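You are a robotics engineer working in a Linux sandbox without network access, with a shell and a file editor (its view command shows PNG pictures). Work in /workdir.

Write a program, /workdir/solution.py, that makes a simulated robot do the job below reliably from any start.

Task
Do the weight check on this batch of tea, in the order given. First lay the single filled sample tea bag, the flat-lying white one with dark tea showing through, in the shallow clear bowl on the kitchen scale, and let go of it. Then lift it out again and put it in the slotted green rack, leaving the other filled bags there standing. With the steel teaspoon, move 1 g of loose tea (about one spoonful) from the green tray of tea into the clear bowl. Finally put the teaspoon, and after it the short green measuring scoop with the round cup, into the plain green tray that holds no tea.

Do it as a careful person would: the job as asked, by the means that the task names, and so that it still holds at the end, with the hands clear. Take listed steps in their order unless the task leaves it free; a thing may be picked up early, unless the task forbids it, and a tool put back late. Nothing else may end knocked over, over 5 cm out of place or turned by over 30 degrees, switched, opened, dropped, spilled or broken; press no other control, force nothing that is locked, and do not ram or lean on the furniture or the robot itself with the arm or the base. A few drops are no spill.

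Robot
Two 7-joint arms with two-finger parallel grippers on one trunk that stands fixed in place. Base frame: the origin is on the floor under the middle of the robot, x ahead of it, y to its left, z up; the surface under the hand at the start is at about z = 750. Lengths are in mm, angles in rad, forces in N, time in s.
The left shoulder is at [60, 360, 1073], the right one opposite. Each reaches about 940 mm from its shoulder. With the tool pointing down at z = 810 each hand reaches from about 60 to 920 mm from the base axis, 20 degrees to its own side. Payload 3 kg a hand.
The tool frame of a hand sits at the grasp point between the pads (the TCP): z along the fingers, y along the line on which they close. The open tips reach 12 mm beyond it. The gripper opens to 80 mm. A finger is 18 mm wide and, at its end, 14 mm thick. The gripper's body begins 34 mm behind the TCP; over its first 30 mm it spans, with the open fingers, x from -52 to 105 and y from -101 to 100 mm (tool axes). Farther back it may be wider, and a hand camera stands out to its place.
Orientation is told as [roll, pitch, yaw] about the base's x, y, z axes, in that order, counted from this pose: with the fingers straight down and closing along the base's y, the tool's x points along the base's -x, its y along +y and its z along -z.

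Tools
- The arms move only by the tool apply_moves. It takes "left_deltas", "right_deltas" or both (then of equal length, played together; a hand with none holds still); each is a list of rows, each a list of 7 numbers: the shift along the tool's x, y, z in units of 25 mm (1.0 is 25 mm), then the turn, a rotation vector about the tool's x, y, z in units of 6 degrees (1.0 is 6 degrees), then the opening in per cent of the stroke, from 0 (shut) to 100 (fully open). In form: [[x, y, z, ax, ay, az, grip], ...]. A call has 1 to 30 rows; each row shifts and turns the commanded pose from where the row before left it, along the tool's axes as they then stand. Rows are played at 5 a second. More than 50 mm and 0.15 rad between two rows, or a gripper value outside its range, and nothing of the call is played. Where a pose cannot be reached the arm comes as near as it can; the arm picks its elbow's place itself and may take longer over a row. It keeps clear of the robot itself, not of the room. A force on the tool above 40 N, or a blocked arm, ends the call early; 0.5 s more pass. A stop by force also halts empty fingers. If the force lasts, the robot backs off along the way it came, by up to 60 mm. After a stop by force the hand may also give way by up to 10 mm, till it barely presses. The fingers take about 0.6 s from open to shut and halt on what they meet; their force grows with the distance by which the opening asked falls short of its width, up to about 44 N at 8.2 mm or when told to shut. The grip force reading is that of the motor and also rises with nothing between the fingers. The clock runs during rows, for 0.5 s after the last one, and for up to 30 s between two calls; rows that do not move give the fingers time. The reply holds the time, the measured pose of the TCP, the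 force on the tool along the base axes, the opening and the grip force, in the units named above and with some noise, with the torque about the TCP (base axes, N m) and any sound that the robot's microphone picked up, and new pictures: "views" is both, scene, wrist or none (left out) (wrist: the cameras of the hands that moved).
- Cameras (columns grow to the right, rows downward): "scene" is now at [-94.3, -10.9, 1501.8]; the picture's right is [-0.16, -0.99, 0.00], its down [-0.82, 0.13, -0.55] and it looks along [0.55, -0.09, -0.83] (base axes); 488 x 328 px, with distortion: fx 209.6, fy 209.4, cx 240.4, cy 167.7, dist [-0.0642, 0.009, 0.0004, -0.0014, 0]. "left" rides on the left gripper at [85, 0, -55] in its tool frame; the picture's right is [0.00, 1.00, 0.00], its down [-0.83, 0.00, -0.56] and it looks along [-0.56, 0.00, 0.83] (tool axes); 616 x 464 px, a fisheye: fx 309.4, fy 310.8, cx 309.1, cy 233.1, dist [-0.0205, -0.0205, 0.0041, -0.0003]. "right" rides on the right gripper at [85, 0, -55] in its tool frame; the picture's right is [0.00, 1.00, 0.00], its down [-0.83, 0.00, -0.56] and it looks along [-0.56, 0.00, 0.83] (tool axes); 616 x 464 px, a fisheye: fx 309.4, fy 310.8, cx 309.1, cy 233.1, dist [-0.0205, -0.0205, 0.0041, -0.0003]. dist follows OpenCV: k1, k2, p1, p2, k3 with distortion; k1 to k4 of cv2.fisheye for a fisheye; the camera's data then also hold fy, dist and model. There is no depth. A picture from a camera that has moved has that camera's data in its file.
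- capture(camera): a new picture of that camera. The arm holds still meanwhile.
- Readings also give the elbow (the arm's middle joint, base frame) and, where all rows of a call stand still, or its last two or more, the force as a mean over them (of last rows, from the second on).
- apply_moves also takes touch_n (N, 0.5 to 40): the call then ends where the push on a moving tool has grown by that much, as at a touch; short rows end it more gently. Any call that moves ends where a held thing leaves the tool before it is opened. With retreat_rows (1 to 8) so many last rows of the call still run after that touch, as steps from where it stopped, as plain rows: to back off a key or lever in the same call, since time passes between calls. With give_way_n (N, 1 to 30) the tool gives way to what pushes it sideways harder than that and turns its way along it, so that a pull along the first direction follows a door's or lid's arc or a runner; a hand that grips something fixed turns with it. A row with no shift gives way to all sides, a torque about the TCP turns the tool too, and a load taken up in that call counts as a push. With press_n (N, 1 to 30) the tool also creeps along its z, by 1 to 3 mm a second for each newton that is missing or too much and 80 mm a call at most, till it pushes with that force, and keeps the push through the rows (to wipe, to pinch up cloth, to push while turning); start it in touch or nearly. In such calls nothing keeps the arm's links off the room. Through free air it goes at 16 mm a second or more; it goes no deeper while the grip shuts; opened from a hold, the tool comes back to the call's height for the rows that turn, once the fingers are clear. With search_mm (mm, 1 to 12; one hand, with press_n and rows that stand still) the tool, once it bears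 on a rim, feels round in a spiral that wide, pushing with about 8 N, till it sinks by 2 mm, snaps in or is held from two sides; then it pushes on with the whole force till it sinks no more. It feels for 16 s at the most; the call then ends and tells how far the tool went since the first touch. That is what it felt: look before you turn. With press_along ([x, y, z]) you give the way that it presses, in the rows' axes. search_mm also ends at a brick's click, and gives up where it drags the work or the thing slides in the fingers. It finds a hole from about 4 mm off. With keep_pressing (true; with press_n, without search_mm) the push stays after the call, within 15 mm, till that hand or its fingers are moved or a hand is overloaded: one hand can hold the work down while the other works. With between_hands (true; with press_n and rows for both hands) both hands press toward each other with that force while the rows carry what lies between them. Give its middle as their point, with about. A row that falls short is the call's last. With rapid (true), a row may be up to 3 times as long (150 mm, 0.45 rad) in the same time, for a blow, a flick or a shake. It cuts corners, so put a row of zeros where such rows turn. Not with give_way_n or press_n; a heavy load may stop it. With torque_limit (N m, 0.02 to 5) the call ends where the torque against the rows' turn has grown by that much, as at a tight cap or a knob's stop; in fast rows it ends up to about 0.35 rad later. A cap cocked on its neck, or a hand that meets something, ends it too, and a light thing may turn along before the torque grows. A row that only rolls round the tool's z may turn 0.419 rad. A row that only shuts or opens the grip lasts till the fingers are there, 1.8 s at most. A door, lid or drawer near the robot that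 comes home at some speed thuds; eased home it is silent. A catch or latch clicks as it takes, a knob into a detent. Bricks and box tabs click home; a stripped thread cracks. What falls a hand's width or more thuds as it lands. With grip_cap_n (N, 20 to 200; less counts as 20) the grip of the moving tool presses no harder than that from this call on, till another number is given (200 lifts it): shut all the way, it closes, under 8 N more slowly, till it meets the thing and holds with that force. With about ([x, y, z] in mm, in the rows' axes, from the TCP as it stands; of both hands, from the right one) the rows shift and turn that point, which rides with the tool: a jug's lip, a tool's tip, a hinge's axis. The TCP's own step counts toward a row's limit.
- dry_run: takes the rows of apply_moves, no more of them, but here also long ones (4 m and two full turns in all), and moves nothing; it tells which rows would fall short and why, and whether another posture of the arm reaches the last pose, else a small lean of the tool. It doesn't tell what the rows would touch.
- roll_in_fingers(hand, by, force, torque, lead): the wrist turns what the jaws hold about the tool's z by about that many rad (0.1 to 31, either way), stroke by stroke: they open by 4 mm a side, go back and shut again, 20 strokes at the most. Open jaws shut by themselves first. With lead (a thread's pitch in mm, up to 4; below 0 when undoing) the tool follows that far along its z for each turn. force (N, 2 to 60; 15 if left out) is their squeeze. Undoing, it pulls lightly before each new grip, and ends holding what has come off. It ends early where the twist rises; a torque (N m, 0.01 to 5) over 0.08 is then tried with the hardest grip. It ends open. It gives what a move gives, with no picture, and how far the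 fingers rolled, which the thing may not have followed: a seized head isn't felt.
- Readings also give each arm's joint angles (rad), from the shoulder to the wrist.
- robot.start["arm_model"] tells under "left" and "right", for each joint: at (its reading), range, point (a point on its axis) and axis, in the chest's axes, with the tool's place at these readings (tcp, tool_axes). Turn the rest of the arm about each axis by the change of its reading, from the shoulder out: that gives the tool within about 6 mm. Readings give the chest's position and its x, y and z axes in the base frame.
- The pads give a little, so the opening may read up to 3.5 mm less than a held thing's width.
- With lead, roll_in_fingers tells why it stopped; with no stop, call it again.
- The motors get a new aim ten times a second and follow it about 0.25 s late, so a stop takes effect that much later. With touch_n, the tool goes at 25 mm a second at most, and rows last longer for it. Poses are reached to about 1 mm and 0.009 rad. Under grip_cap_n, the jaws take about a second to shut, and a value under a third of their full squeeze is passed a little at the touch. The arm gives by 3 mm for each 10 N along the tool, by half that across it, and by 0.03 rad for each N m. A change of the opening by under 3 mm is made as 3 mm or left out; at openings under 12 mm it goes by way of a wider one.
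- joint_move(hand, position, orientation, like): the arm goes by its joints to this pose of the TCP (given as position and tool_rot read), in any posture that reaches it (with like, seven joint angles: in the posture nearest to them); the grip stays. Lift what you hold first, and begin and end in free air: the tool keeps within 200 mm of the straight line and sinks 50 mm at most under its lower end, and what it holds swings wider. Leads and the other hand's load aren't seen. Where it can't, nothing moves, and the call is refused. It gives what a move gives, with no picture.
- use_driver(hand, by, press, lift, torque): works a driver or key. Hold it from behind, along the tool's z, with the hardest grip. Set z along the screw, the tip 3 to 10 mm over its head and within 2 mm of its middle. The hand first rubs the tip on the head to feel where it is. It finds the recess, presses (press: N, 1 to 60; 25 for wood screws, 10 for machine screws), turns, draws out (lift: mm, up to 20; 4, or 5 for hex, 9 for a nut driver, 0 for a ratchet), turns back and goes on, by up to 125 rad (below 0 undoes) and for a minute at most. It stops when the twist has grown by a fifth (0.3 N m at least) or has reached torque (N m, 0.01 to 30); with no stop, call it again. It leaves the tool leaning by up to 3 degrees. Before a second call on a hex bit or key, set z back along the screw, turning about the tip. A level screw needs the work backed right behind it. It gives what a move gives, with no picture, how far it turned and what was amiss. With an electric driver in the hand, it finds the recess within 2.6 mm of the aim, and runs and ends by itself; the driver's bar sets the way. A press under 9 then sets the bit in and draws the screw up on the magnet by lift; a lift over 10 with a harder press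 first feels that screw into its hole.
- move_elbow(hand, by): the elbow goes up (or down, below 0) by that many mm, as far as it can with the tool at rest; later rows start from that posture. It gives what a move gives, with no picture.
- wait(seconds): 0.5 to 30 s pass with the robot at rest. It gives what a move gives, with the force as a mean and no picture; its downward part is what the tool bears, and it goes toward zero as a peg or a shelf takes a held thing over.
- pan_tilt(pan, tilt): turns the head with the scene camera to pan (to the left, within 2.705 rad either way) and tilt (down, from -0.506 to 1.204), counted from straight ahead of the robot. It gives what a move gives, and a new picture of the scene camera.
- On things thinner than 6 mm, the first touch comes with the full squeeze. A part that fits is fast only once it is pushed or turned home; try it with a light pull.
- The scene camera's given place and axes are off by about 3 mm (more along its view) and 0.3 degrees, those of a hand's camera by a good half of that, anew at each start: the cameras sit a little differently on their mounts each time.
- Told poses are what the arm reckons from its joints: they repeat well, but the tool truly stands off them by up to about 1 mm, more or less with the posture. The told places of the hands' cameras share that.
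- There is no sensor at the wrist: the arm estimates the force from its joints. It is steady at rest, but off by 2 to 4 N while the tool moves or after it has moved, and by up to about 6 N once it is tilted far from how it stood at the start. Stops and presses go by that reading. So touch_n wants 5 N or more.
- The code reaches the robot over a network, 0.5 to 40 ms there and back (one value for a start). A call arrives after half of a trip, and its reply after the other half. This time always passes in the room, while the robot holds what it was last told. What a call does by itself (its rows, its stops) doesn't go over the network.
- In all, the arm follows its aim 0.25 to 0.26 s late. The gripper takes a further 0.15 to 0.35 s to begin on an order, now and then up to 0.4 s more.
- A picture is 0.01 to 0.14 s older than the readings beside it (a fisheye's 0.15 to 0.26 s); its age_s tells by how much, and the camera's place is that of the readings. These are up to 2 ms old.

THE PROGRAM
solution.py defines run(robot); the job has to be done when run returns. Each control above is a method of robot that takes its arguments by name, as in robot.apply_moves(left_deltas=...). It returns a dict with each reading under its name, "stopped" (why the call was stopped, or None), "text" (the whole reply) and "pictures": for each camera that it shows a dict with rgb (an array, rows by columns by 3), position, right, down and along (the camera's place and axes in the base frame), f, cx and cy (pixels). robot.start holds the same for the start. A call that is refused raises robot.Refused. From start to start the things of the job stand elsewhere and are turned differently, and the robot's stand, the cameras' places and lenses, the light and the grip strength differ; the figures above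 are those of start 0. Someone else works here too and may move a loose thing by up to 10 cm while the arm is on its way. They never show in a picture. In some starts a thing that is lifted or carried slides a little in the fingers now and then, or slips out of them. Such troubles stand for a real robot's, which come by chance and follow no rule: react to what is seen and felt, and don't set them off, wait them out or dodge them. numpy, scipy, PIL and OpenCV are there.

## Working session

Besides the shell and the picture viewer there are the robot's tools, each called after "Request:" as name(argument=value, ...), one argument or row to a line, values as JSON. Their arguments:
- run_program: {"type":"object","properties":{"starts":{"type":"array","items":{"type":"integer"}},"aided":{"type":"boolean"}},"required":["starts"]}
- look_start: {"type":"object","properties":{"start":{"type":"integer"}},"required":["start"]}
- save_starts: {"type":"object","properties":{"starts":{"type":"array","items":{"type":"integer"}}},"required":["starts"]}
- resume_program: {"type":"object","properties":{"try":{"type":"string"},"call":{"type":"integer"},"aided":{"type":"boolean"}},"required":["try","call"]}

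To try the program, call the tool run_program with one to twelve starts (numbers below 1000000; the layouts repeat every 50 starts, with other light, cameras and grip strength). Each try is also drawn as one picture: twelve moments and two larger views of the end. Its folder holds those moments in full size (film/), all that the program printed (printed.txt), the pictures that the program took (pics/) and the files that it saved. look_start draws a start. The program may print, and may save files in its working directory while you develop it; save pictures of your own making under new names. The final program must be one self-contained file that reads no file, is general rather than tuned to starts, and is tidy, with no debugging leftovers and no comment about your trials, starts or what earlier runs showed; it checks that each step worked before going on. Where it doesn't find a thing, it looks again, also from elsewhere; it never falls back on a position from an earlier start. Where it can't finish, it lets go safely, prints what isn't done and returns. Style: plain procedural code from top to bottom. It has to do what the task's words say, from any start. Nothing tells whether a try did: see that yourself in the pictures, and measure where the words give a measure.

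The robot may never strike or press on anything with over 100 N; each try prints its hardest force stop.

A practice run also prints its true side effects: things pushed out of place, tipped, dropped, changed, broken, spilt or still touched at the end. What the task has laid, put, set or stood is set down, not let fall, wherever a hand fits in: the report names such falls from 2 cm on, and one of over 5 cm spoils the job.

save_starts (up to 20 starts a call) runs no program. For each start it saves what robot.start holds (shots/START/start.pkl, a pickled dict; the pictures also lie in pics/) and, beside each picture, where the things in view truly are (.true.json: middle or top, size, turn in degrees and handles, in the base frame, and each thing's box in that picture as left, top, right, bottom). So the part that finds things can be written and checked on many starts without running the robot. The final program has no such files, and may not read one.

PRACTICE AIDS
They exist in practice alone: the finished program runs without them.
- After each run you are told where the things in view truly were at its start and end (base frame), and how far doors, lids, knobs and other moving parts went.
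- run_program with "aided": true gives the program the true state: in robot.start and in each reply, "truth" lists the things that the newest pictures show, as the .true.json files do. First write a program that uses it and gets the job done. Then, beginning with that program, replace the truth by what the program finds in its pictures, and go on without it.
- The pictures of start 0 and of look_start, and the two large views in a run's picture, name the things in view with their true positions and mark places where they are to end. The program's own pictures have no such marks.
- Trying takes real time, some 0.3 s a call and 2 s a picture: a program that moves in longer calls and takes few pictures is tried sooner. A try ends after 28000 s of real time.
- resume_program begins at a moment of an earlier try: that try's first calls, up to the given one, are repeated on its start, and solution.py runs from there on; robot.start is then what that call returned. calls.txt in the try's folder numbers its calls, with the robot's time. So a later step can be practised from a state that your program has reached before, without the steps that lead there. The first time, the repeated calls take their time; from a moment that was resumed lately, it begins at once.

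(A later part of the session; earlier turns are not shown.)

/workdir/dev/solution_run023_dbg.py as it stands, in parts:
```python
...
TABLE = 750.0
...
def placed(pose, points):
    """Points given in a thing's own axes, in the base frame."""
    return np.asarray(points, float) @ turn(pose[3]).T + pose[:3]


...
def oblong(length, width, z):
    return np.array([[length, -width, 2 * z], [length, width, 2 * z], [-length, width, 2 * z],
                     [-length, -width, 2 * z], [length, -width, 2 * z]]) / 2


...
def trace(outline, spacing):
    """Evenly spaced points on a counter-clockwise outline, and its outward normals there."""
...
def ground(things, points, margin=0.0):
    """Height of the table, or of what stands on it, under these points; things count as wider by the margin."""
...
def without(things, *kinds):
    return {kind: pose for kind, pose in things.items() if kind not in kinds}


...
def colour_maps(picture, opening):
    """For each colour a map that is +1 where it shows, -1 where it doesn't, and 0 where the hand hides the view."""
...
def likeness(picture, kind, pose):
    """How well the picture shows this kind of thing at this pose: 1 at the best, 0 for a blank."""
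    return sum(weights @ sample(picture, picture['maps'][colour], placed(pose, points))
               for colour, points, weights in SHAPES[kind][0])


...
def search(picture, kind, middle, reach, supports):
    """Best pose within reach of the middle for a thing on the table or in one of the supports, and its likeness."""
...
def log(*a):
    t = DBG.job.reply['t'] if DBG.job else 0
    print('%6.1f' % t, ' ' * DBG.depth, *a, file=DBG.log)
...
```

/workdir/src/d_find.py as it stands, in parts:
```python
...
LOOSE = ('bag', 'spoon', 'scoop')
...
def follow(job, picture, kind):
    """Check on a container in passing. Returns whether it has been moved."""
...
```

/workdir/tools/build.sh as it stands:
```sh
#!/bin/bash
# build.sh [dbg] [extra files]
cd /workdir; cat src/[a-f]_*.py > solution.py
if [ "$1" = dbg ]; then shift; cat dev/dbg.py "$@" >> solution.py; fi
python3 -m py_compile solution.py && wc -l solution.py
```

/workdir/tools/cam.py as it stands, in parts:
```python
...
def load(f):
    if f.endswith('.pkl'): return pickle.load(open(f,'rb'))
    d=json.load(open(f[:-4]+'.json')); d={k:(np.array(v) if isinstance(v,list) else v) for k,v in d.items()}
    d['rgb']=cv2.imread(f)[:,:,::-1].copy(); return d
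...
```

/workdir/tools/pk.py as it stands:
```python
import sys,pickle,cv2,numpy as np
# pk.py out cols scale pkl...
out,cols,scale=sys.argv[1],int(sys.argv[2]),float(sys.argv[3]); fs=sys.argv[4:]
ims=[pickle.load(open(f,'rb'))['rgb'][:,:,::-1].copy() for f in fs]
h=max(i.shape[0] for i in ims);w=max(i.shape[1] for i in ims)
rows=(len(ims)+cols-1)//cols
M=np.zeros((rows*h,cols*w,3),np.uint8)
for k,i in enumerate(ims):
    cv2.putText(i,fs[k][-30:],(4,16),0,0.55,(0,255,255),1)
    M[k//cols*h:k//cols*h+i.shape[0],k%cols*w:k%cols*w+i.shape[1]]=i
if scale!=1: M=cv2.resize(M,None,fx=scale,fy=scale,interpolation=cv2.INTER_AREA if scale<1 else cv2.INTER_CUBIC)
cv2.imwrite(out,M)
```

```bash
cd /workdir; cat > dev/t2.py <<'E'

# ---- fake mover (dev only): the belief is displaced once for each thing, just before the arm goes there
RNG = np.random.default_rng(); FAKED = set()
def displace(job, kind, spin):
    FAKED.add(kind)
    for _ in range(200):
        a, r = RNG.uniform(0, 2 * np.pi), RNG.uniform(50, 100)
        p = job.things[kind] + [r * np.cos(a), r * np.sin(a), 0, RNG.uniform(-spin, spin)]
        if kind in LOOSE:
            pts = placed(p, trace(oblong(130, 70, 0), 8)[0])
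            if ground(without(job.things, kind), pts, 10).max() > TABLE or p[0] < job.things['rack'][0] - 300: continue
        elif abs(np.sin(a)) > 0.3 or np.cos(a) > 0: continue
        log('FAKE', kind, p - job.things[kind]); job.things[kind] = p; return
_approach = approach
def approach(job, kind, choices):
    if kind not in FAKED: displace(job, kind, 40)
    return _approach(job, kind, choices)
_put_in = put_in
def put_in(job, place, *a, **k):
    if place not in FAKED and place != 'rack': displace(job, place, 8)
    return _put_in(job, place, *a, **k)
E
tools/build.sh dbg dev/t2.py
cat > /tmp/ft.py <<'E'
import sys,glob,pickle
exec(''.join(open(f).read() for f in sorted(glob.glob('src/[a-f]_*.py'))))
rng=np.random.default_rng(0)
for pat in ('weigh_by_eye','measure_spoon'):
  for d in sorted(glob.glob('runs/024_*'))[:8]:
    f=sorted(glob.glob(d+f'/p*_{pat}.pkl'))[0]
    p=pickle.load(open(f,'rb')); p['maps']=colour_maps(p,p['last']['right_opening'])
    true=p['things']['tea tray']; job=SimpleNamespace(things=dict(p['things']))
    a=follow(job,p,'tea tray'); pose,sc=search(p,'tea tray',true,110,{})
    job.things['tea tray']=true+[rng.uniform(-90,90),rng.uniform(-40,40),0,5]; b=follow(job,p,'tea tray')
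    print(pat,d[5:],a,'%.2f %.2f'%(likeness(p,'tea tray',true),sc),(pose-true).round(1),b,(job.things['tea tray']-true).round(1))
E
python3 /tmp/ft.py
```

```text
1125 solution.py
weigh_by_eye 024_start50 False 0.38 0.39 [1.3 2.  0.  1.5] False [ 24.7 -18.4   0.    5. ]
weigh_by_eye 024_start51 False 0.28 0.40 [3.1 0.5 0.  0.4] False [-82.6 -38.7   0.    5. ]
weigh_by_eye 024_start52 False 0.35 0.38 [1.4 0.7 0.  1.1] False [56.4 33.   0.   5. ]
weigh_by_eye 024_start53 False 0.41 0.41 [0.1 0.4 0.  0.2] False [19.2 18.4  0.   5. ]
weigh_by_eye 024_start54 False 0.33 0.38 [6.8 0.1 0.  0.8] False [ 7.9 34.8  0.   5. ]
weigh_by_eye 024_start55 False 0.41 0.42 [1.  0.5 0.  0.2] False [ 56.9 -39.8   0.    5. ]
weigh_by_eye 024_start56 False 0.27 0.32 [7.4 1.7 0.  1.4] False [ 64.3 -37.3   0.    5. ]
weigh_by_eye 024_start57 False 0.33 0.41 [4.7 0.7 0.  0.4] False [ 41.3 -25.9   0.    5. ]
measure_spoon 024_start50 False 0.02 0.11 [-80.5  55.3   0.  -89.7] False [65.4  3.3  0.   5. ]
measure_spoon 024_start51 False 0.03 0.12 [-78.2  55.7   0.  -88. ] False [-36.1  -6.2   0.    5. ]
measure_spoon 024_start52 False 0.02 0.11 [-81.2  56.7   0.  -88.7] False [-84.9 -30.1   0.    5. ]
measure_spoon 024_start53 False 0.03 0.11 [-80.9  52.9   0.  -89.5] False [30.7 11.8  0.   5. ]
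measure_spoon 024_start54 False 0.02 0.11 [-77.2  52.8   0.  -88. ] False [20.8 -9.3  0.   5. ]
measure_spoon 024_start55 False 0.02 0.12 [-81.1  52.4   0.  -89.8] False [89.5 38.5  0.   5. ]
measure_spoon 024_start56 False 0.02 0.09 [-72.8   6.5   0.  -85.6] False [33.4 12.   0.   5. ]
measure_spoon 024_start57 False 0.02 0.09 [-75.5  42.3   0.  -85.8] False [33.9 -8.9  0.   5. ]
```

Request:
run_program(
  starts=[58,60,61,64,66,67],
  aided=true,
)

```text
start 58: the program ran to its end; ended at 325 s after 230 calls; force stops 0; side effects: none; picture: runs/025_start58/film.png
truly, at the start (base frame, mm): sample tea bag middle [540.0, 67.0, 757.0], turned -90.0 degrees; weighing bowl middle [679.0, -314.0, 801.0], turned -90.0 degrees; slotted rack middle [751.0, 265.0, 781.0], turned -90.0 degrees; teaspoon middle [510.0, -243.0, 757.0], turned 92.0 degrees; tea tray middle [752.0, -130.0, 780.0], turned -89.0 degrees; bright green tray middle [741.0, 36.0, 780.0], turned -87.0 degrees; measuring scoop middle [485.0, -387.0, 763.0], turned -99.0 degrees; filled tea bag middle [653.0, 173.0, 825.0], turned -89.0 degrees; tare button middle [589.0, -301.0, 772.0], slid to -0.0 (shut 0.0, open 2.0); power button middle [595.0, -281.0, 772.0], slid to -0.0 (shut 0.0, open 2.0); filled tea bag middle [673.0, 173.0, 825.0], turned -90.0 degrees; filled tea bag middle [660.0, 249.0, 825.0], turned -89.0 degrees; filled tea bag middle [690.0, 173.0, 824.0], turned -89.0 degrees; filled tea bag middle [677.0, 248.0, 826.0], turned -91.0 degrees; filled tea bag middle [707.0, 172.0, 826.0], turned -90.0 degrees; filled tea bag middle [698.0, 249.0, 824.0], turned -89.0 degrees
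truly, at the end (base frame, mm): sample tea bag middle [570.0, 213.0, 796.0]; weighing bowl middle [657.0, -307.0, 801.0], turned -89.0 degrees; slotted rack middle [751.0, 265.0, 781.0], turned -90.0 degrees; teaspoon middle [510.0, -243.0, 757.0], turned 92.0 degrees; tea tray middle [752.0, -130.0, 780.0], turned -89.0 degrees; bright green tray middle [741.0, 36.0, 780.0], turned -87.0 degrees; measuring scoop middle [485.0, -387.0, 763.0], turned -99.0 degrees; tare button middle [589.0, -301.0, 772.0], slid to -0.0 (shut 0.0, open 2.0); power button middle [595.0, -281.0, 772.0], slid to -0.0 (shut 0.0, open 2.0); kitchen scale middle [656.0, -308.0, 766.0], turned -105.0 degrees; empty tea bag middle [626.0, -452.0, 756.0]; empty tea bag middle [627.0, -457.0, 758.0]; empty tea bag middle [637.0, -466.0, 757.0]; pink basket middle [697.0, -463.0, 786.0], turned -91.0 degrees; empty tea bag middle [716.0, -466.0, 797.0]; bag bundle middle [745.0, -464.0, 798.0], turned -91.0 degrees
truly, parts that move: tare button slides from 0 (shut) to 2 (open) mm: -0 at the start, -0 to -0 on the way, -0 at the end; power button slides from 0 (shut) to 2 (open) mm: -0 at the start, -0 to -0 on the way, -0 at the end
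dose_tea: there is no room to take the spoon
dose_tea: there is no room to take the spoon
dose_tea: there is no room to take the spoon
dose_tea: there is no room to take the spoon
dose_tea: there is no room to take the spoon
dose_tea: there is no room to take the spoon
dose_tea: there is no room to take the spoon
dose_tea: there is no room to take the spoon
dose_tea: there is no room to take the spoon
dose_tea: there is no room to take the spoon
dose_tea: there is no room to take the spoon
dose_tea: there is no room to take the spoon
not done: spoon 1 g of tea into the bowl; put the teaspoon in the plain tray; put the scoop in the plain tray

start 60: the program ran to its end; ended at 495 s after 319 calls; force stops 0; side effects: none; picture: runs/025_start60/film.png
truly, at the start (base frame, mm): sample tea bag middle [490.0, 117.0, 757.0], turned -90.0 degrees; weighing bowl middle [629.0, -264.0, 801.0], turned -90.0 degrees; slotted rack middle [701.0, 315.0, 781.0], turned -90.0 degrees; teaspoon middle [422.0, -78.0, 757.0], turned -85.0 degrees; tea tray middle [702.0, -80.0, 780.0], turned -89.0 degrees; bright green tray middle [691.0, 86.0, 780.0], turned -87.0 degrees; measuring scoop middle [431.0, -358.0, 763.0], turned -152.0 degrees; filled tea bag middle [623.0, 223.0, 825.0], turned -90.0 degrees; filled tea bag middle [603.0, 223.0, 825.0], turned -89.0 degrees; filled tea bag middle [640.0, 223.0, 824.0], turned -89.0 degrees; filled tea bag middle [657.0, 222.0, 826.0], turned -90.0 degrees; filled tea bag middle [678.0, 223.0, 825.0], turned -91.0 degrees; filled tea bag middle [695.0, 223.0, 825.0], turned -90.0 degrees; filled tea bag middle [717.0, 223.0, 824.0], turned -91.0 degrees; filled tea bag middle [734.0, 221.0, 827.0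], turned -91.0 degrees; tare button middle [539.0, -251.0, 772.0], slid to -0.0 (shut 0.0, open 2.0)
truly, at the end (base frame, mm): sample tea bag middle [540.0, 265.0, 781.0]; weighing bowl middle [598.0, -264.0, 801.0], turned -90.0 degrees; slotted rack middle [701.0, 315.0, 781.0], turned -90.0 degrees; teaspoon middle [654.0, 70.0, 761.0], turned 2.0 degrees; tea tray middle [702.0, -80.0, 780.0], turned -89.0 degrees; bright green tray middle [691.0, 86.0, 780.0], turned -87.0 degrees; measuring scoop middle [601.0, 77.0, 767.0], turned -102.0 degrees; tare button middle [539.0, -251.0, 772.0], slid to -0.0 (shut 0.0, open 2.0); power button middle [545.0, -231.0, 772.0], slid to -0.0 (shut 0.0, open 2.0); kitchen scale middle [606.0, -258.0, 766.0], turned -105.0 degrees; empty tea bag middle [576.0, -402.0, 756.0]; empty tea bag middle [577.0, -407.0, 758.0]; empty tea bag middle [587.0, -417.0, 757.0]; empty tea bag middle [666.0, -416.0, 797.0]; pink basket middle [647.0, -413.0, 786.0], turned -91.0 degrees; bag bundle middle [695.0, -414.0, 798.0], turned -91.0 degrees
truly, parts that move: tare button slides from 0 (shut) to 2 (open) mm: -0 at the start, -0 to -0 on the way, -0 at the end; power button slides from 0 (shut) to 2 (open) mm: -0 at the start, -0 to -0 on the way, -0 at the end
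tea in the bowl: about 0.86 g
done

start 61: the program ran to its end; ended at 517 s after 329 calls; force stops 0; side effects: none; picture: runs/025_start61/film.png
truly, at the start (base frame, mm): sample tea bag middle [490.0, 67.0, 757.0], turned -90.0 degrees; weighing bowl middle [629.0, -314.0, 801.0], turned -90.0 degrees; slotted rack middle [701.0, 265.0, 781.0], turned -90.0 degrees; teaspoon middle [454.0, -58.0, 757.0], turned -48.0 degrees; tea tray middle [702.0, -130.0, 780.0], turned -89.0 degrees; bright green tray middle [691.0, 36.0, 780.0], turned -87.0 degrees; measuring scoop middle [447.0, -302.0, 763.0], turned -103.0 degrees; filled tea bag middle [603.0, 173.0, 825.0], turned -89.0 degrees; filled tea bag middle [623.0, 173.0, 825.0], turned -90.0 degrees; tare button middle [539.0, -301.0, 772.0], slid to -0.0 (shut 0.0, open 2.0); power button middle [545.0, -281.0, 772.0], slid to -0.0 (shut 0.0, open 2.0); filled tea bag middle [640.0, 173.0, 824.0], turned -89.0 degrees; filled tea bag middle [657.0, 172.0, 826.0], turned -90.0 degrees; filled tea bag middle [610.0, 249.0, 825.0], turned -89.0 degrees; filled tea bag middle [678.0, 173.0, 825.0], turned -91.0 degrees; filled tea bag middle [627.0, 249.0, 826.0], turned -91.0 degrees
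truly, at the end (base frame, mm): sample tea bag middle [540.0, 222.0, 781.0]; weighing bowl middle [629.0, -314.0, 801.0], turned -90.0 degrees; slotted rack middle [701.0, 265.0, 781.0], turned -90.0 degrees; teaspoon middle [639.0, 17.0, 761.0], turned 8.0 degrees; tea tray middle [702.0, -130.0, 780.0], turned -89.0 degrees; bright green tray middle [690.0, 36.0, 780.0], turned -87.0 degrees; measuring scoop middle [626.0, 36.0, 767.0], turned 1.0 degrees; tare button middle [539.0, -301.0, 772.0], slid to -0.0 (shut 0.0, open 2.0); power button middle [545.0, -281.0, 772.0], slid to -0.0 (shut 0.0, open 2.0); kitchen scale middle [606.0, -308.0, 766.0], turned -105.0 degrees; empty tea bag middle [576.0, -452.0, 756.0]; empty tea bag middle [577.0, -457.0, 758.0]; empty tea bag middle [587.0, -466.0, 757.0]; empty tea bag middle [666.0, -466.0, 797.0]; pink basket middle [647.0, -463.0, 786.0], turned -91.0 degrees; bag bundle middle [695.0, -464.0, 798.0], turned -91.0 degrees
truly, parts that move: tare button slides from 0 (shut) to 2 (open) mm: -0 at the start, -0 to -0 on the way, -0 at the end; power button slides from 0 (shut) to 2 (open) mm: -0 at the start, -0 to -0 on the way, -0 at the end
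dose_tea: there is no room to take the spoon
tea in the bowl: about 0.94 g
done

start 64: the program ran to its end; ended at 524 s after 367 calls; force stops 0; side effects: sample bag was dropped, not set down; sample tea bag was let fall 5 cm into its place; picture: runs/025_start64/film.png
truly, at the start (base frame, mm): sample tea bag middle [490.0, 117.0, 757.0], turned -90.0 degrees; weighing bowl middle [629.0, -264.0, 801.0], turned -90.0 degrees; slotted rack middle [701.0, 315.0, 781.0], turned -90.0 degrees; teaspoon middle [450.0, -13.0, 757.0], turned 143.0 degrees; tea tray middle [702.0, -80.0, 780.0], turned -89.0 degrees; bright green tray middle [691.0, 86.0, 780.0], turned -87.0 degrees; measuring scoop middle [446.0, -210.0, 763.0], turned 175.0 degrees; filled tea bag middle [603.0, 223.0, 825.0], turned -89.0 degrees; filled tea bag middle [623.0, 223.0, 825.0], turned -90.0 degrees; filled tea bag middle [640.0, 223.0, 824.0], turned -89.0 degrees; filled tea bag middle [657.0, 222.0, 826.0], turned -90.0 degrees; filled tea bag middle [678.0, 223.0, 825.0], turned -91.0 degrees; filled tea bag middle [695.0, 223.0, 825.0], turned -90.0 degrees; filled tea bag middle [610.0, 299.0, 825.0], turned -89.0 degrees; filled tea bag middle [627.0, 299.0, 826.0], turned -91.0 degrees; filled tea bag middle [717.0, 223.0, 824.0], turned -91.0 degrees
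truly, at the end (base frame, mm): sample tea bag middle [551.0, 271.0, 786.0]; weighing bowl middle [727.0, -252.0, 784.0], turned -123.0 degrees; slotted rack middle [701.0, 315.0, 781.0], turned -90.0 degrees; teaspoon middle [451.0, -15.0, 757.0], turned 135.0 degrees; tea tray middle [702.0, -80.0, 780.0], turned -89.0 degrees; bright green tray middle [691.0, 86.0, 780.0], turned -87.0 degrees; measuring scoop middle [446.0, -210.0, 763.0], turned 175.0 degrees; tare button middle [539.0, -251.0, 772.0], slid to -0.0 (shut 0.0, open 2.0); power button middle [545.0, -231.0, 772.0], slid to -0.0 (shut 0.0, open 2.0); kitchen scale middle [606.0, -258.0, 766.0], turned -105.0 degrees; empty tea bag middle [576.0, -402.0, 756.0]; empty tea bag middle [577.0, -407.0, 758.0]; empty tea bag middle [587.0, -417.0, 757.0]; pink basket middle [647.0, -413.0, 786.0], turned -91.0 degrees; empty tea bag middle [666.0, -417.0, 794.0]; bag bundle middle [695.0, -414.0, 798.0], turned -91.0 degrees
truly, parts that move: tare button slides from 0 (shut) to 2 (open) mm: -0 at the start, -0 to -0 on the way, -0 at the end; power button slides from 0 (shut) to 2 (open) mm: -0 at the start, -0 to -0 on the way, -0 at the end
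dose_tea: there is no free place for the spoon
dose_tea: there is no free place for the spoon
dose_tea: there is no free place for the spoon
dose_tea: there is no free place for the spoon
dose_tea: there is no free place for the spoon
dose_tea: there is no free place for the spoon
dose_tea: there is no free place for the spoon
dose_tea: there is no free place for the spoon
dose_tea: there is no free place for the spoon
dose_tea: there is no free place for the spoon
dose_tea: there is no free place for the spoon
dose_tea: there is no free place for the spoon
not done: spoon 1 g of tea into the bowl; put the teaspoon in the plain tray; put the scoop in the plain tray

start 66: the program ran to its end; ended at 525 s after 369 calls; force stops 0; side effects: scale bowl was pushed out of place; picture: runs/025_start66/film.png
truly, at the start (base frame, mm): sample tea bag middle [490.0, 67.0, 757.0], turned -90.0 degrees; weighing bowl middle [629.0, -314.0, 801.0], turned -90.0 degrees; slotted rack middle [701.0, 265.0, 781.0], turned -90.0 degrees; teaspoon middle [444.0, -133.0, 757.0], turned -173.0 degrees; tea tray middle [702.0, -130.0, 780.0], turned -89.0 degrees; bright green tray middle [691.0, 36.0, 780.0], turned -87.0 degrees; measuring scoop middle [450.0, -332.0, 763.0], turned -90.0 degrees; power button middle [545.0, -281.0, 772.0], slid to -0.0 (shut 0.0, open 2.0); tare button middle [539.0, -301.0, 772.0], slid to -0.0 (shut 0.0, open 2.0); kitchen scale middle [606.0, -308.0, 766.0], turned -105.0 degrees; empty tea bag middle [666.0, -466.0, 797.0]; empty tea bag middle [576.0, -452.0, 756.0]; empty tea bag middle [577.0, -457.0, 758.0]; pink basket middle [647.0, -463.0, 786.0], turned -91.0 degrees; empty tea bag middle [567.0, -458.0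, 754.0]; empty tea bag middle [576.0, -463.0, 755.0]
truly, at the end (base frame, mm): sample tea bag middle [545.0, -322.0, 780.0]; weighing bowl middle [719.0, -315.0, 786.0], turned -104.0 degrees; slotted rack middle [701.0, 265.0, 781.0], turned -90.0 degrees; teaspoon middle [444.0, -133.0, 757.0], turned -173.0 degrees; tea tray middle [702.0, -130.0, 780.0], turned -89.0 degrees; bright green tray middle [691.0, 36.0, 780.0], turned -87.0 degrees; measuring scoop middle [450.0, -332.0, 763.0], turned -90.0 degrees; kitchen scale middle [606.0, -308.0, 766.0], turned -105.0 degrees; empty tea bag middle [577.0, -457.0, 758.0]; empty tea bag middle [587.0, -467.0, 757.0]; empty tea bag middle [666.0, -466.0, 797.0]; pink basket middle [647.0, -463.0, 786.0], turned -91.0 degrees; bag bundle middle [695.0, -464.0, 798.0], turned -91.0 degrees; filled tea bag middle [617.0, 324.0, 826.0], turned -89.0 degrees; bag bundle middle [720.0, -465.0, 798.0], turned -92.0 degrees; filled tea bag middle [636.0, 324.0, 824.0], turned -90.0 degrees
truly, parts that move: power button slides from 0 (shut) to 2 (open) mm: -0 at the start, -0 to -0 on the way, -0 at the end; tare button slides from 0 (shut) to 2 (open) mm: -0 at the start, -0 to -0 on the way, -0 at the end
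put_bag_in_rack: the bag is not in the fingers
put_bag_in_rack: the bag is not in the fingers
put_bag_in_rack: the bag is not in the fingers
put_bag_in_rack: the bag is not in the fingers
put_bag_in_rack: the bag is not in the fingers
put_bag_in_rack: the bag is not in the fingers
put_bag_in_rack: the bag is not in the fingers
put_bag_in_rack: the bag is not in the fingers
put_bag_in_rack: the bag is not in the fingers
put_bag_in_rack: the bag is not in the fingers
put_bag_in_rack: the bag is not in the fingers
put_bag_in_rack: the bag is not in the fingers
withdraw: the bag is not in the fingers
not done: put the sample bag in the rack; spoon 1 g of tea into the bowl; put the teaspoon in the plain tray; put the scoop in the plain tray

start 67: the program ran to its end; ended at 535 s after 403 calls; force stops 0; side effects: none; picture: runs/025_start67/film.png
truly, at the start (base frame, mm): sample tea bag middle [540.0, 117.0, 757.0], turned -90.0 degrees; weighing bowl middle [679.0, -264.0, 801.0], turned -90.0 degrees; slotted rack middle [751.0, 315.0, 781.0], turned -90.0 degrees; teaspoon middle [505.0, -158.0, 757.0], turned 86.0 degrees; tea tray middle [752.0, -80.0, 780.0], turned -88.0 degrees; bright green tray middle [741.0, 86.0, 780.0], turned -87.0 degrees; measuring scoop middle [478.0, -450.0, 763.0], turned -51.0 degrees; tare button middle [589.0, -251.0, 772.0], slid to -0.0 (shut 0.0, open 2.0); power button middle [595.0, -231.0, 772.0], slid to -0.0 (shut 0.0, open 2.0); filled tea bag middle [653.0, 223.0, 825.0], turned -89.0 degrees; filled tea bag middle [673.0, 224.0, 825.0], turned -90.0 degrees; filled tea bag middle [690.0, 223.0, 824.0], turned -89.0 degrees; filled tea bag middle [707.0, 222.0, 826.0], turned -90.0 degrees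; empty tea bag middle [627.0, -406.0, 758.0]; empty tea bag middle [626.0, -402.0, 756.0]; filled tea bag middle [728.0, 223.0, 825.0], turned -91.0 degrees
truly, at the end (base frame, mm): sample tea bag middle [567.0, -228.0, 768.0]; weighing bowl middle [700.0, -264.0, 801.0], turned -86.0 degrees; slotted rack middle [751.0, 316.0, 781.0], turned -90.0 degrees; teaspoon middle [505.0, -158.0, 757.0], turned 86.0 degrees; tea tray middle [752.0, -80.0, 780.0], turned -88.0 degrees; bright green tray middle [741.0, 86.0, 780.0], turned -87.0 degrees; measuring scoop middle [478.0, -450.0, 763.0], turned -51.0 degrees; tare button middle [589.0, -251.0, 772.0], slid to -0.0 (shut 0.0, open 2.0); power button middle [595.0, -231.0, 772.0], slid to -0.0 (shut 0.0, open 2.0); kitchen scale middle [656.0, -258.0, 766.0], turned -105.0 degrees; empty tea bag middle [626.0, -402.0, 756.0]; empty tea bag middle [627.0, -407.0, 758.0]; empty tea bag middle [637.0, -416.0, 757.0]; pink basket middle [697.0, -413.0, 786.0], turned -91.0 degrees; empty tea bag middle [716.0, -415.0, 797.0]; bag bundle middle [745.0, -414.0, 798.0], turned -91.0 degrees
truly, parts that move: tare button slides from 0 (shut) to 2 (open) mm: -0 at the start, -0 to -0 on the way, -0 at the end; power button slides from 0 (shut) to 2 (open) mm: -0 at the start, -0 to -0 on the way, -0 at the end
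put_bag_in_rack: the bag is not in the fingers
put_bag_in_rack: the bag is not in the fingers
put_bag_in_rack: the bag is not in the fingers
put_bag_in_rack: the bag is not in the fingers
put_bag_in_rack: the bag is not in the fingers
put_bag_in_rack: the bag is not in the fingers
put_bag_in_rack: the bag is not in the fingers
put_bag_in_rack: the bag is not in the fingers
put_bag_in_rack: the bag is not in the fingers
put_bag_in_rack: the bag is not in the fingers
put_bag_in_rack: the bag is not in the fingers
put_bag_in_rack: the bag is not in the fingers
withdraw: the bag is not in the fingers
not done: put the sample bag in the rack; spoon 1 g of tea into the bowl; put the teaspoon in the plain tray; put the scoop in the plain tray
```

```bash
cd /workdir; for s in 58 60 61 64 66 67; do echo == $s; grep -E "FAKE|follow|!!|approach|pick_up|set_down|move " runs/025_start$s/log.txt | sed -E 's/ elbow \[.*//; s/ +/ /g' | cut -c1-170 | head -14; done
```

```text
== 58
 60.7 FAKE bag [-66.6 -9.3 0. -30.7]
 74.6 approach bag .. -> grip([30. 8. 17.] spin 210 lean -10 roll 0) hand [509.6 59.1 821.7 29.2 -9.9 0. ] open 42.0 f 0
 85.1 pick_up bag .. -> None hand [509.8 59.2 826.9 28.6 -10.3 0.1] open 2.0 f 22
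 85.1 FAKE bowl [-68.4 -2.6 0. -0.2]
 97.6 set_down [ 588.7 -295.5 806. -30.2 -10. 0. ] -> None hand [ 589.2 -295.3 850.6 -30.4 -9.8 -0.2] open 31.9 f 0
 138.5 approach bag .. -> grip([10. 0. 17.] spin 90 lean -10 roll 0) hand [ 625.9 -304.6 856.1 217. -10. -0.3] open 42.2 f 0
 149.0 pick_up bag .. -> None hand [ 624.7 -304.4 860.9 217.3 -10.2 -0.1] open 2.0 f 22
 167.4 set_down [585.5 207.4 797.5 0.3 -14. 0. ] -> None hand [585.4 207.4 843.3 0.5 -14.3 0. ] open 31.9 f 0
 180.5 FAKE spoon [-2.7 98.4 0. 21. ]
 192.9 approach spoon .. !! Mishap('there is no room to take the spoon')
 192.9 pick_up spoon .. !! Mishap('there is no room to take the spoon')
 192.9 shift_spoon pic !! Mishap('there is no room to take the spoon')
 203.9 approach spoon .. !! Mishap('there is no room to take the spoon')
 203.9 pick_up spoon .. !! Mishap('there is no room to take the spoon')
== 60
 84.9 FAKE bag [-53.2 -77. 0. -39.2]
 102.5 approach bag .. -> grip([30. 0. 17.] spin 210 lean -10 roll 0) hand [460.9 117.9 822. 29. -9.7 -0.1] open 42.0 f 0
 112.8 pick_up bag .. -> None hand [460.8 118.3 826.8 28.6 -10.3 0.1] open 2.0 f 19
 112.8 FAKE bowl [-49.2 -10.5 0. 1.8]
 125.1 set_down [ 565.2 -249.4 806. -28.2 -10. 0. ] -> None hand [ 564.9 -250. 851.2 -28.7 -10.1 0.1] open 32.0 f 0
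 152.2 approach bag .. -> grip([10. 0. 17.] spin 330 lean 0 roll 0) hand [ 570. -274.1 857.5 81.6 0.1 -0.1] open 41.8 f 0
 157.2 move [array([ 570.2, -273.1, 802. , 81.7, 0. , 0. ])] -> stopped in row 5 (right hand): the force on the tool changed by as muc hand [ 570.6 -272.4 804.8 81.5 0. -
 163.1 pick_up bag .. -> None hand [ 570.3 -273.2 864.1 81.5 0. 0. ] open 1.8 f 20
 164.6 follow pic bowl -> True p26
 172.6 set_down [ 598.4 -254.4 806. 60. 0. 0. ] -> None hand [ 598.4 -255.3 850.3 59.8 0.3 -0.3] open 31.8 f 0
 178.3 approach bag .. -> grip([10. 0. 17.] spin -90 lean -10 roll 0) hand [ 600.2 -255.4 857.1 1.2 -10. -0.2] open 42.0 f 0
 183.2 move [array([ 598.1, -255.1, 802. , 2.6, -10. , 0. ])] -> stopped in row 5 (right hand): the force on the tool changed by as muc hand [ 598.5 -255.5 804.4 2.5 -10.
 189.2 pick_up bag .. -> None hand [ 597.7 -255.4 863.4 2.4 -10.1 -0.1] open 2.0 f 19
 203.8 set_down [537.4 280.1 797.5 0.3 -14. 0. ] -> None hand [537.2 280.2 841.9 0. -14. -0.3] open 32.0 f 0
== 61
 61.2 FAKE bag [-66.1 -13.7 0. 7.3]
 75.2 approach bag .. -> grip([30. 0. 17.] spin 210 lean -10 roll 0) hand [460. 68.8 821.9 29.1 -10.1 0. ] open 42.1 f 0
 85.5 pick_up bag .. -> None hand [459.8 68.8 826.5 28.2 -10.1 0.1] open 2.1 f 20
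 85.5 FAKE bowl [-89.5 17.6 0. 6.3]
 91.8 follow pic bowl -> True p12
 102.3 set_down [ 612.5 -290.3 806. -30. -10. 0. ] -> None hand [ 612.5 -291. 851.3 -29.9 -10.2 -0.2] open 32.0 f 0
 125.2 approach bag .. -> grip([10. 0. 17.] spin 90 lean -15 roll 0) hand [ 618.6 -310.1 857.1 209.4 -15. 0.1] open 40.8 f 0
 135.5 pick_up bag .. -> None hand [ 623.6 -307.4 861.6 210.3 -14.7 0.1] open 1.8 f 20
 153.9 set_down [539.9 210.1 797.1 -0. -14. 0. ] -> None hand [539.7 208.9 842.3 0.1 -14. 0. ] open 32.0 f 0
 166.9 FAKE spoon [ 12.5 49. 0. -20.9]
 166.9 approach spoon .. !! Mishap('there is no room to take the spoon')
 166.9 pick_up spoon .. !! Mishap('there is no room to take the spoon')
 185.0 approach spoon .. -> grip([-15. 0. 16.] spin 180 lean 20 roll 0) hand [445.2 -47. 821.5 132.3 20. 0.4] open 26.0 f 0
 189.7 move [array([445. , -47. , 762. , 132.2, 20. , 0. ])] -> stopped in row 6 (right hand): the force on the tool changed by as muc hand [444.3 -47. 764.7 132.3 19.7 0
== 64
 60.6 FAKE bag [-52.8 -33.1 0. 10.3]
 75.2 approach bag .. -> grip([30. 0. 17.] spin 210 lean -10 roll 0) hand [457.8 117.6 822. 28.6 -9.9 -0.3] open 42.0 f 0
 85.6 pick_up bag .. -> None hand [459.8 117.8 826.7 28.1 -10. -0.1] open 2.0 f 22
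 85.6 FAKE bowl [-65.8 -4.9 0. -4.8]
 97.9 set_down [ 542.8 -246.6 806. -19.8 -10. 0. ] -> None hand [ 542.1 -246. 850.1 -19.8 -9.8 0.4] open 31.9 f 0
 122.1 approach bag .. -> grip([30. 0. 17.] spin -90 lean 0 roll 0) hand [ 555.1 -260.7 857.8 52.9 0. -0.1] open 41.6 f 0
 132.6 pick_up bag .. -> None hand [ 555.7 -260.3 862.2 53. -0.2 0.1] open 1.8 f 22
 147.1 set_down [532.6 286.4 798.1 0.4 -10. 0. ] -> None hand [533.3 286.5 843.1 0.5 -10. 0.1] open 31.7 f 0
 161.5 FAKE spoon [-54.3 45.9 0. -31.4]
 175.7 approach spoon .. -> grip([11. 0. 14.] spin 180 lean 0 roll 0) hand [441.7 -7.4 818.5 -37.2 0.1 0.2] open 25.1 f 0
 180.9 move [array([441.7, -7.4, 760. , -37.1, 0. , 0. ])] -> stopped in row 7 (right hand): the force on the tool changed by as muc hand [441.8 -7.6 762.5 -37. 0.1 0.1] 
 185.4 pick_up spoon .. -> None hand [442.2 -6.9 823.3 -37. 0.1 0.1] open 4.4 f 36
 185.4 shift_spoon pic !! Mishap('there is no free place for the spoon')
 194.3 set_down [442.1 -7.5 763.7 -37. 0.1 0.1] -> None hand [441.8 -7.7 808.7 -37. 0.1 0.1] open 18.3 f 0
== 66
 64.9 FAKE bag [-75.1 10.6 0. -26.8]
 78.1 approach bag .. -> grip([30. 8. 17.] spin 210 lean -10 roll 0) hand [459.6 58.9 821.5 29. -9.8 0.2] open 41.9 f 0
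 88.3 pick_up bag .. -> None hand [458.8 58. 827.8 28.5 -9.7 0.1] open 1.9 f 19
 88.3 FAKE bowl [-83. 3.1 0. 4.1]
 100.5 set_down [ 516.1 -298.4 806. -10.9 -10. 0. ] -> None hand [ 516. -299.1 850.1 -10.7 -9.9 0. ] open 32.0 f 0
 124.7 approach bag .. -> grip([10. 0. 17.] spin -90 lean -10 roll 0) hand [ 534.3 -302.6 856.7 44.4 -9.9 -0.1] open 41.0 f 0
 132.3 pick_up bag .. !! Mishap('the bag is not in the fingers')
 158.1 approach bag .. -> grip([10. 0. 17.] spin -90 lean 0 roll 0) hand [ 540.2 -314.7 857. 66.7 0.2 -0.2] open 43.8 f 0
 166.0 pick_up bag .. !! Mishap('the bag is not in the fingers')
 192.5 approach bag .. -> grip([10. 0. 17.] spin -90 lean 0 roll 0) hand [ 540.5 -324. 857. 74.7 0.2 0.2] open 41.6 f 0
 200.3 pick_up bag .. !! Mishap('the bag is not in the fingers')
 229.4 approach bag .. -> grip([10. 0. 17.] spin -90 lean 0 roll 0) hand [ 544.9 -327. 857.9 99.9 0. 0.1] open 43.5 f 0
 237.2 pick_up bag .. !! Mishap('the bag is not in the fingers')
 264.2 approach bag .. -> grip([10. 0. 17.] spin 90 lean -10 roll 0) hand [ 548.4 -321.8 856.9 -71.4 -9.9 -0.1] open 41.6 f 0
== 67
 60.6 FAKE bag [-66.1 -16.8 0. 0.3]
 74.7 approach bag .. -> grip([30. 0. 17.] spin 210 lean -10 roll 0) hand [507.7 118.7 822.3 29.1 -10.1 -0.3] open 41.9 f 0
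 84.2 pick_up bag .. -> None hand [506.8 119.6 827.3 28.6 -9.5 -0.1] open 2.0 f 16
 84.2 FAKE bowl [-80.6 6.7 0. 0.4]
 96.3 set_down [ 575.5 -235.4 806. -14.6 -10. 0. ] -> None hand [ 575.6 -235.2 851.1 -14.5 -10.2 -0.3] open 32.0 f 0
 124.2 approach bag .. -> grip([ 0. 0. 17.] spin -90 lean 0 roll 0) hand [ 596. -249. 857.4 63.2 0.1 -0.2] open 41.9 f 0
 131.9 pick_up bag .. !! Mishap('the bag is not in the fingers')
 161.2 approach bag .. -> grip([30. 0. 17.] spin -90 lean -10 roll 0) hand [ 542.2 -219.3 857.3 63. -9.9 -0.4] open 41.9 f 0
 168.8 pick_up bag .. !! Mishap('the bag is not in the fingers')
 197.2 approach bag .. -> grip([30. 0. 17.] spin -90 lean -10 roll 0) hand [ 540.9 -218.2 856.9 63.3 -10. -0.1] open 41.8 f 0
 204.6 pick_up bag .. !! Mishap('the bag is not in the fingers')
 232.6 approach bag .. -> grip([30. 0. 17.] spin -90 lean -10 roll 0) hand [ 542.3 -218.2 856.7 58.5 -9.9 -0.2] open 41.9 f 0
 240.2 pick_up bag .. !! Mishap('the bag is not in the fingers')
 268.2 approach bag .. -> grip([30. 0. 17.] spin -90 lean -10 roll 0) hand [ 542.6 -218.4 857.1 62.1 -10.2 -0.1] open 41.6 f 0
```

```bash
cd /workdir; python3 tools/pk.py view/a.png 3 0.8 $(for s in 58 60 61 64 66 67; do ls runs/025_start$s/p*_put_in.pkl | head -1; done)
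```

```text
(no output)
```

View /workdir/view/a.png

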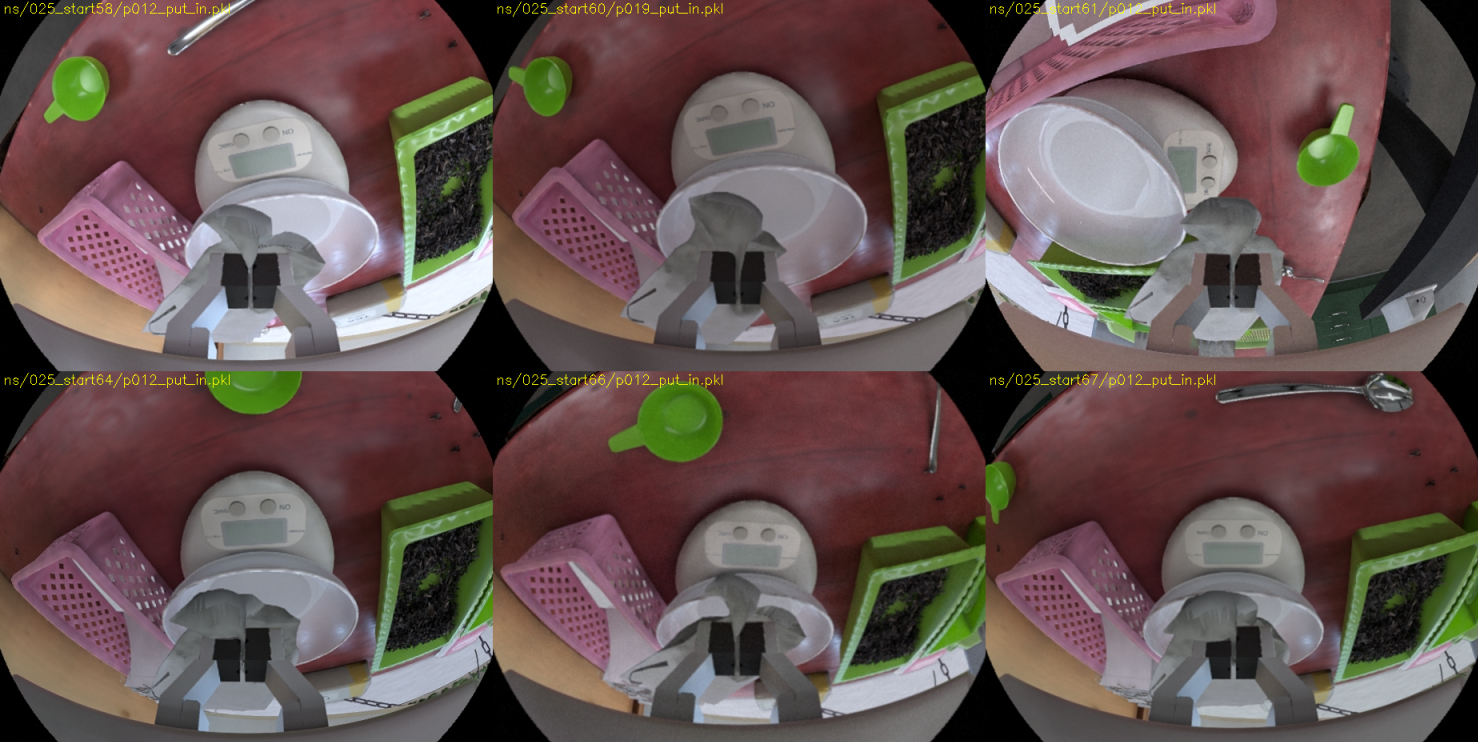

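```bash
cd /workdir; cat tools/mc.py; for s in 58 64; do echo == $s; sed -E 's/ elbow \[.*//; s/ +/ /g' runs/025_start$s/log.txt | grep -A22 "FAKE spoon" | cut -c1-190; done; grep -E "follow|spot pic bowl" runs/025_start64/log.txt runs/025_start58/log.txt | cut -c1-200
```

```text
import sys; sys.path.insert(0,'tools')
from plan import *
import plan
base=layout(0)
if sys.argv[1]=='list':
    for s in range(20):
        t=layout(s); o=t['bowl']-base['bowl']
        print(s,o[:2],'spoon',(t['spoon']-o)[[0,1,3]],'scoop',(t['scoop']-o)[[0,1,3]],'bag',(t['bag']-o)[[0,1,3]])
    sys.exit()
kind=sys.argv[1]; s=int(sys.argv[2]); t=layout(s); o=t['bowl']-base['bowl']; rng=np.random.default_rng(0)
G={'scoop':SCOOP_GRIPS,'spoon':SPOON_NECK_GRIPS,'bag':BAG_GRIPS}[kind]
others=without(t,*LOOSE); print(o[:2])
for x in range(600,450,-20):
    row=''
    for y in range(160,-580,-20):
        n=ok=0
        for yaw in range(0,180 if kind!='bag' else 360,30 if kind!='bag' else 60):
            pose=np.array([x+o[0],y+o[1],750,yaw+rng.choice([0,180])])
            body={'scoop':SCOOP_OUTLINE[::3],'spoon':SPOON_OUTLINE,'bag':trace(oblong(100,72,0),10)[0]}[kind]
            if ground(others,placed(pose,body)).max()>750: continue
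            n+=1; ok+=any(fits(others,hand_for(pose,g),g.opening) for g in sorted(G,key=lambda g:g.cost))
        row+=' ' if n==0 else '.' if ok==n else str(n-ok)
    print(x,row)
== 58
 180.5 FAKE spoon [-2.7 98.4 0. 21. ]
 180.5 choose_grip spoon .. -> grip([11. 0. 18.] spin 0 lean 0 roll -15) 
 185.6 spot pic spoon [ 507.9 -145.2 750. 113.4] 120 -> ([ 509.7 -243.1 750. 93.1] -0.10) p24 err [-0.3 -0.1 1.1] tilt 0
 190.6 spot pic spoon [ 507.9 -145.2 750. 113.4] 130 -> ([ 510.5 -243.9 750. 92.5] 0.34) p25 err [ 0.5 -0.9 0.5] tilt 0
 192.9 spot pic spoon [ 510.5 -243.9 750. 92.5] 130 -> ([ 510.6 -243.3 750. 92.6] 0.28) p26 err [ 0.6 -0.3 0.6] tilt 0
 192.9 choose_grip spoon .. -> None 
 192.9 approach spoon .. !! Mishap('there is no room to take the spoon')
 192.9 pick_up spoon .. !! Mishap('there is no room to take the spoon')
 192.9 shift_spoon pic !! Mishap('there is no room to take the spoon')
 194.2 recover -> None hand [ 553.8 -243.6 875.3 0. 15.1 -0.2] open 80.0 f 0
 197.1 spot pic tea tray [ 749.4 -131.3 750. 1.5] 130 -> ([ 749.2 -131.3 750. 1.5] 0.29) p27 err [-2.8 -1.3 0.5] tilt 0
 200.2 spot pic plain tray [741.3 35.9 750. 3. ] 130 -> ([741.6 35.8 750. 3. ] 0.18) p28 err [ 0.6 -0.2 -0. ] tilt 0
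 203.9 spot pic spoon [ 510.6 -243.3 750. 92.6] 130 -> ([ 510.7 -243.4 750. 92.6] 0.31) p29 err [ 0.7 -0.4 0.6] tilt 0
 203.9 choose_grip spoon .. -> None 
 203.9 choose_grip spoon .. -> None 
 203.9 approach spoon .. !! Mishap('there is no room to take the spoon')
 203.9 pick_up spoon .. !! Mishap('there is no room to take the spoon')
 203.9 shift_spoon pic !! Mishap('there is no room to take the spoon')
 205.3 recover -> None hand [ 552.9 -242.8 875. -0.2 14.8 0. ] open 80.0 f 0
 208.3 spot pic tea tray [ 749.2 -131.3 750. 1.5] 130 -> ([ 753.5 -131.1 750. 1.5] 0.29) p30 err [ 1.5 -1.1 0.5] tilt 0
 211.5 spot pic plain tray [741.6 35.8 750. 3. ] 130 -> ([741.4 35.7 750. 2.9] 0.19) p31 err [ 0.4 -0.3 -0.1] tilt 0
 215.3 spot pic spoon [ 510.7 -243.4 750. 92.6] 130 -> ([ 510.5 -243.4 750. 92.7] 0.31) p32 err [ 0.5 -0.4 0.7] tilt 0
 215.3 choose_grip spoon .. -> None 
== 64
 161.5 FAKE spoon [-54.3 45.9 0. -31.4]
 161.5 choose_grip spoon .. -> grip([11. 0. 14.] spin 0 lean 0 roll 0) 
 167.7 spot pic spoon [395.7 32.6 750. 111. ] 120 -> ([448.9 -12.6 750. 142.1] 0.03) p24 err [-1.1 0.4 -0.9] tilt 0
 172.7 spot pic spoon [448.9 -12.6 750. 142.1] 130 -> ([450.4 -13.6 750. 142.7] 0.21) p25 err [ 0.4 -0.6 -0.3] tilt 0
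 172.7 choose_grip spoon .. -> grip([11. 0. 14.] spin 180 lean 0 roll 0) 
 175.7 spot pic spoon [450.4 -13.6 750. 142.7] 120 -> ([450.5 -14.6 750. 143.1] 0.11) p26 err [ 0.5 -1.6 0.1] tilt 0
 175.7 approach spoon .. -> grip([11. 0. 14.] spin 180 lean 0 roll 0) hand [441.7 -7.4 818.5 -37.2 0.1 0.2] open 25.1 f 0
 180.9 move [array([441.7, -7.4, 760. , -37.1, 0. , 0. ])] -> stopped in row 7 (right hand): the force on the tool changed by as muc hand [441.8 -7.6 762.5 -37. 0.1 0.1] F [0.0, -0.3, 1.9] o
 185.4 pick_up spoon .. -> None hand [442.2 -6.9 823.3 -37. 0.1 0.1] open 4.4 f 36
 185.4 shift_spoon pic !! Mishap('there is no free place for the spoon')
 188.2 recover -> None hand [442.2 -7.5 863.3 -37. 0.1 0.1] open 4.4 f 36
 194.3 set_down [442.1 -7.5 763.7 -37. 0.1 0.1] -> None hand [441.8 -7.7 808.7 -37. 0.1 0.1] open 18.3 f 0
 196.8 spot pic spoon [451. -13.8 750. 143. ] 130 -> ([450.3 -12.4 750. 141.5] 0.24) p27 err [ 0.3 -0.4 -0.5] tilt 5
 196.8 choose_grip spoon .. -> None 
 196.8 choose_grip spoon .. -> grip([11. 0. 14.] spin 180 lean 0 roll 0) 
 199.8 spot pic spoon [450.3 -12.4 750. 141.5] 120 -> ([450.2 -13.5 750. 141.4] 0.07) p28 err [ 0.2 -1.5 -0.6] tilt 5
 199.8 approach spoon .. -> grip([11. 0. 14.] spin 180 lean 0 roll 0) hand [442. -5.5 818.4 -38.6 -0.3 -0.2] open 19.8 f 0
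 204.5 move [array([441.7, -6.1, 760. , -38.5, 0. , 0. ])] -> stopped in row 6 (right hand): the force on the tool changed by as muc hand [441.8 -6. 762.6 -38.6 -0.3 -0.2] F [0.1, 0.4, 2.8] 
 209.4 pick_up spoon .. -> None hand [441.5 -5.7 823.6 -38.6 -0.3 -0.2] open 4.4 f 36
 209.4 shift_spoon pic !! Mishap('there is no free place for the spoon')
 212.1 recover -> None hand [441.9 -6.1 863.7 -38.6 -0.3 -0.2] open 4.4 f 36
 217.8 set_down [441.8 -5.9 763.6 -38.6 -0.3 -0.2] -> None hand [441.4 -6.8 808.3 -38.6 -0.1 -0.4] open 18.5 f 0
 220.3 spot pic spoon [450.4 -12.9 750. 141.4] 130 -> ([449.8 -13. 750. 141.1] 0.19) p29 err [-0.2 -0. -0.9] tilt 0
```

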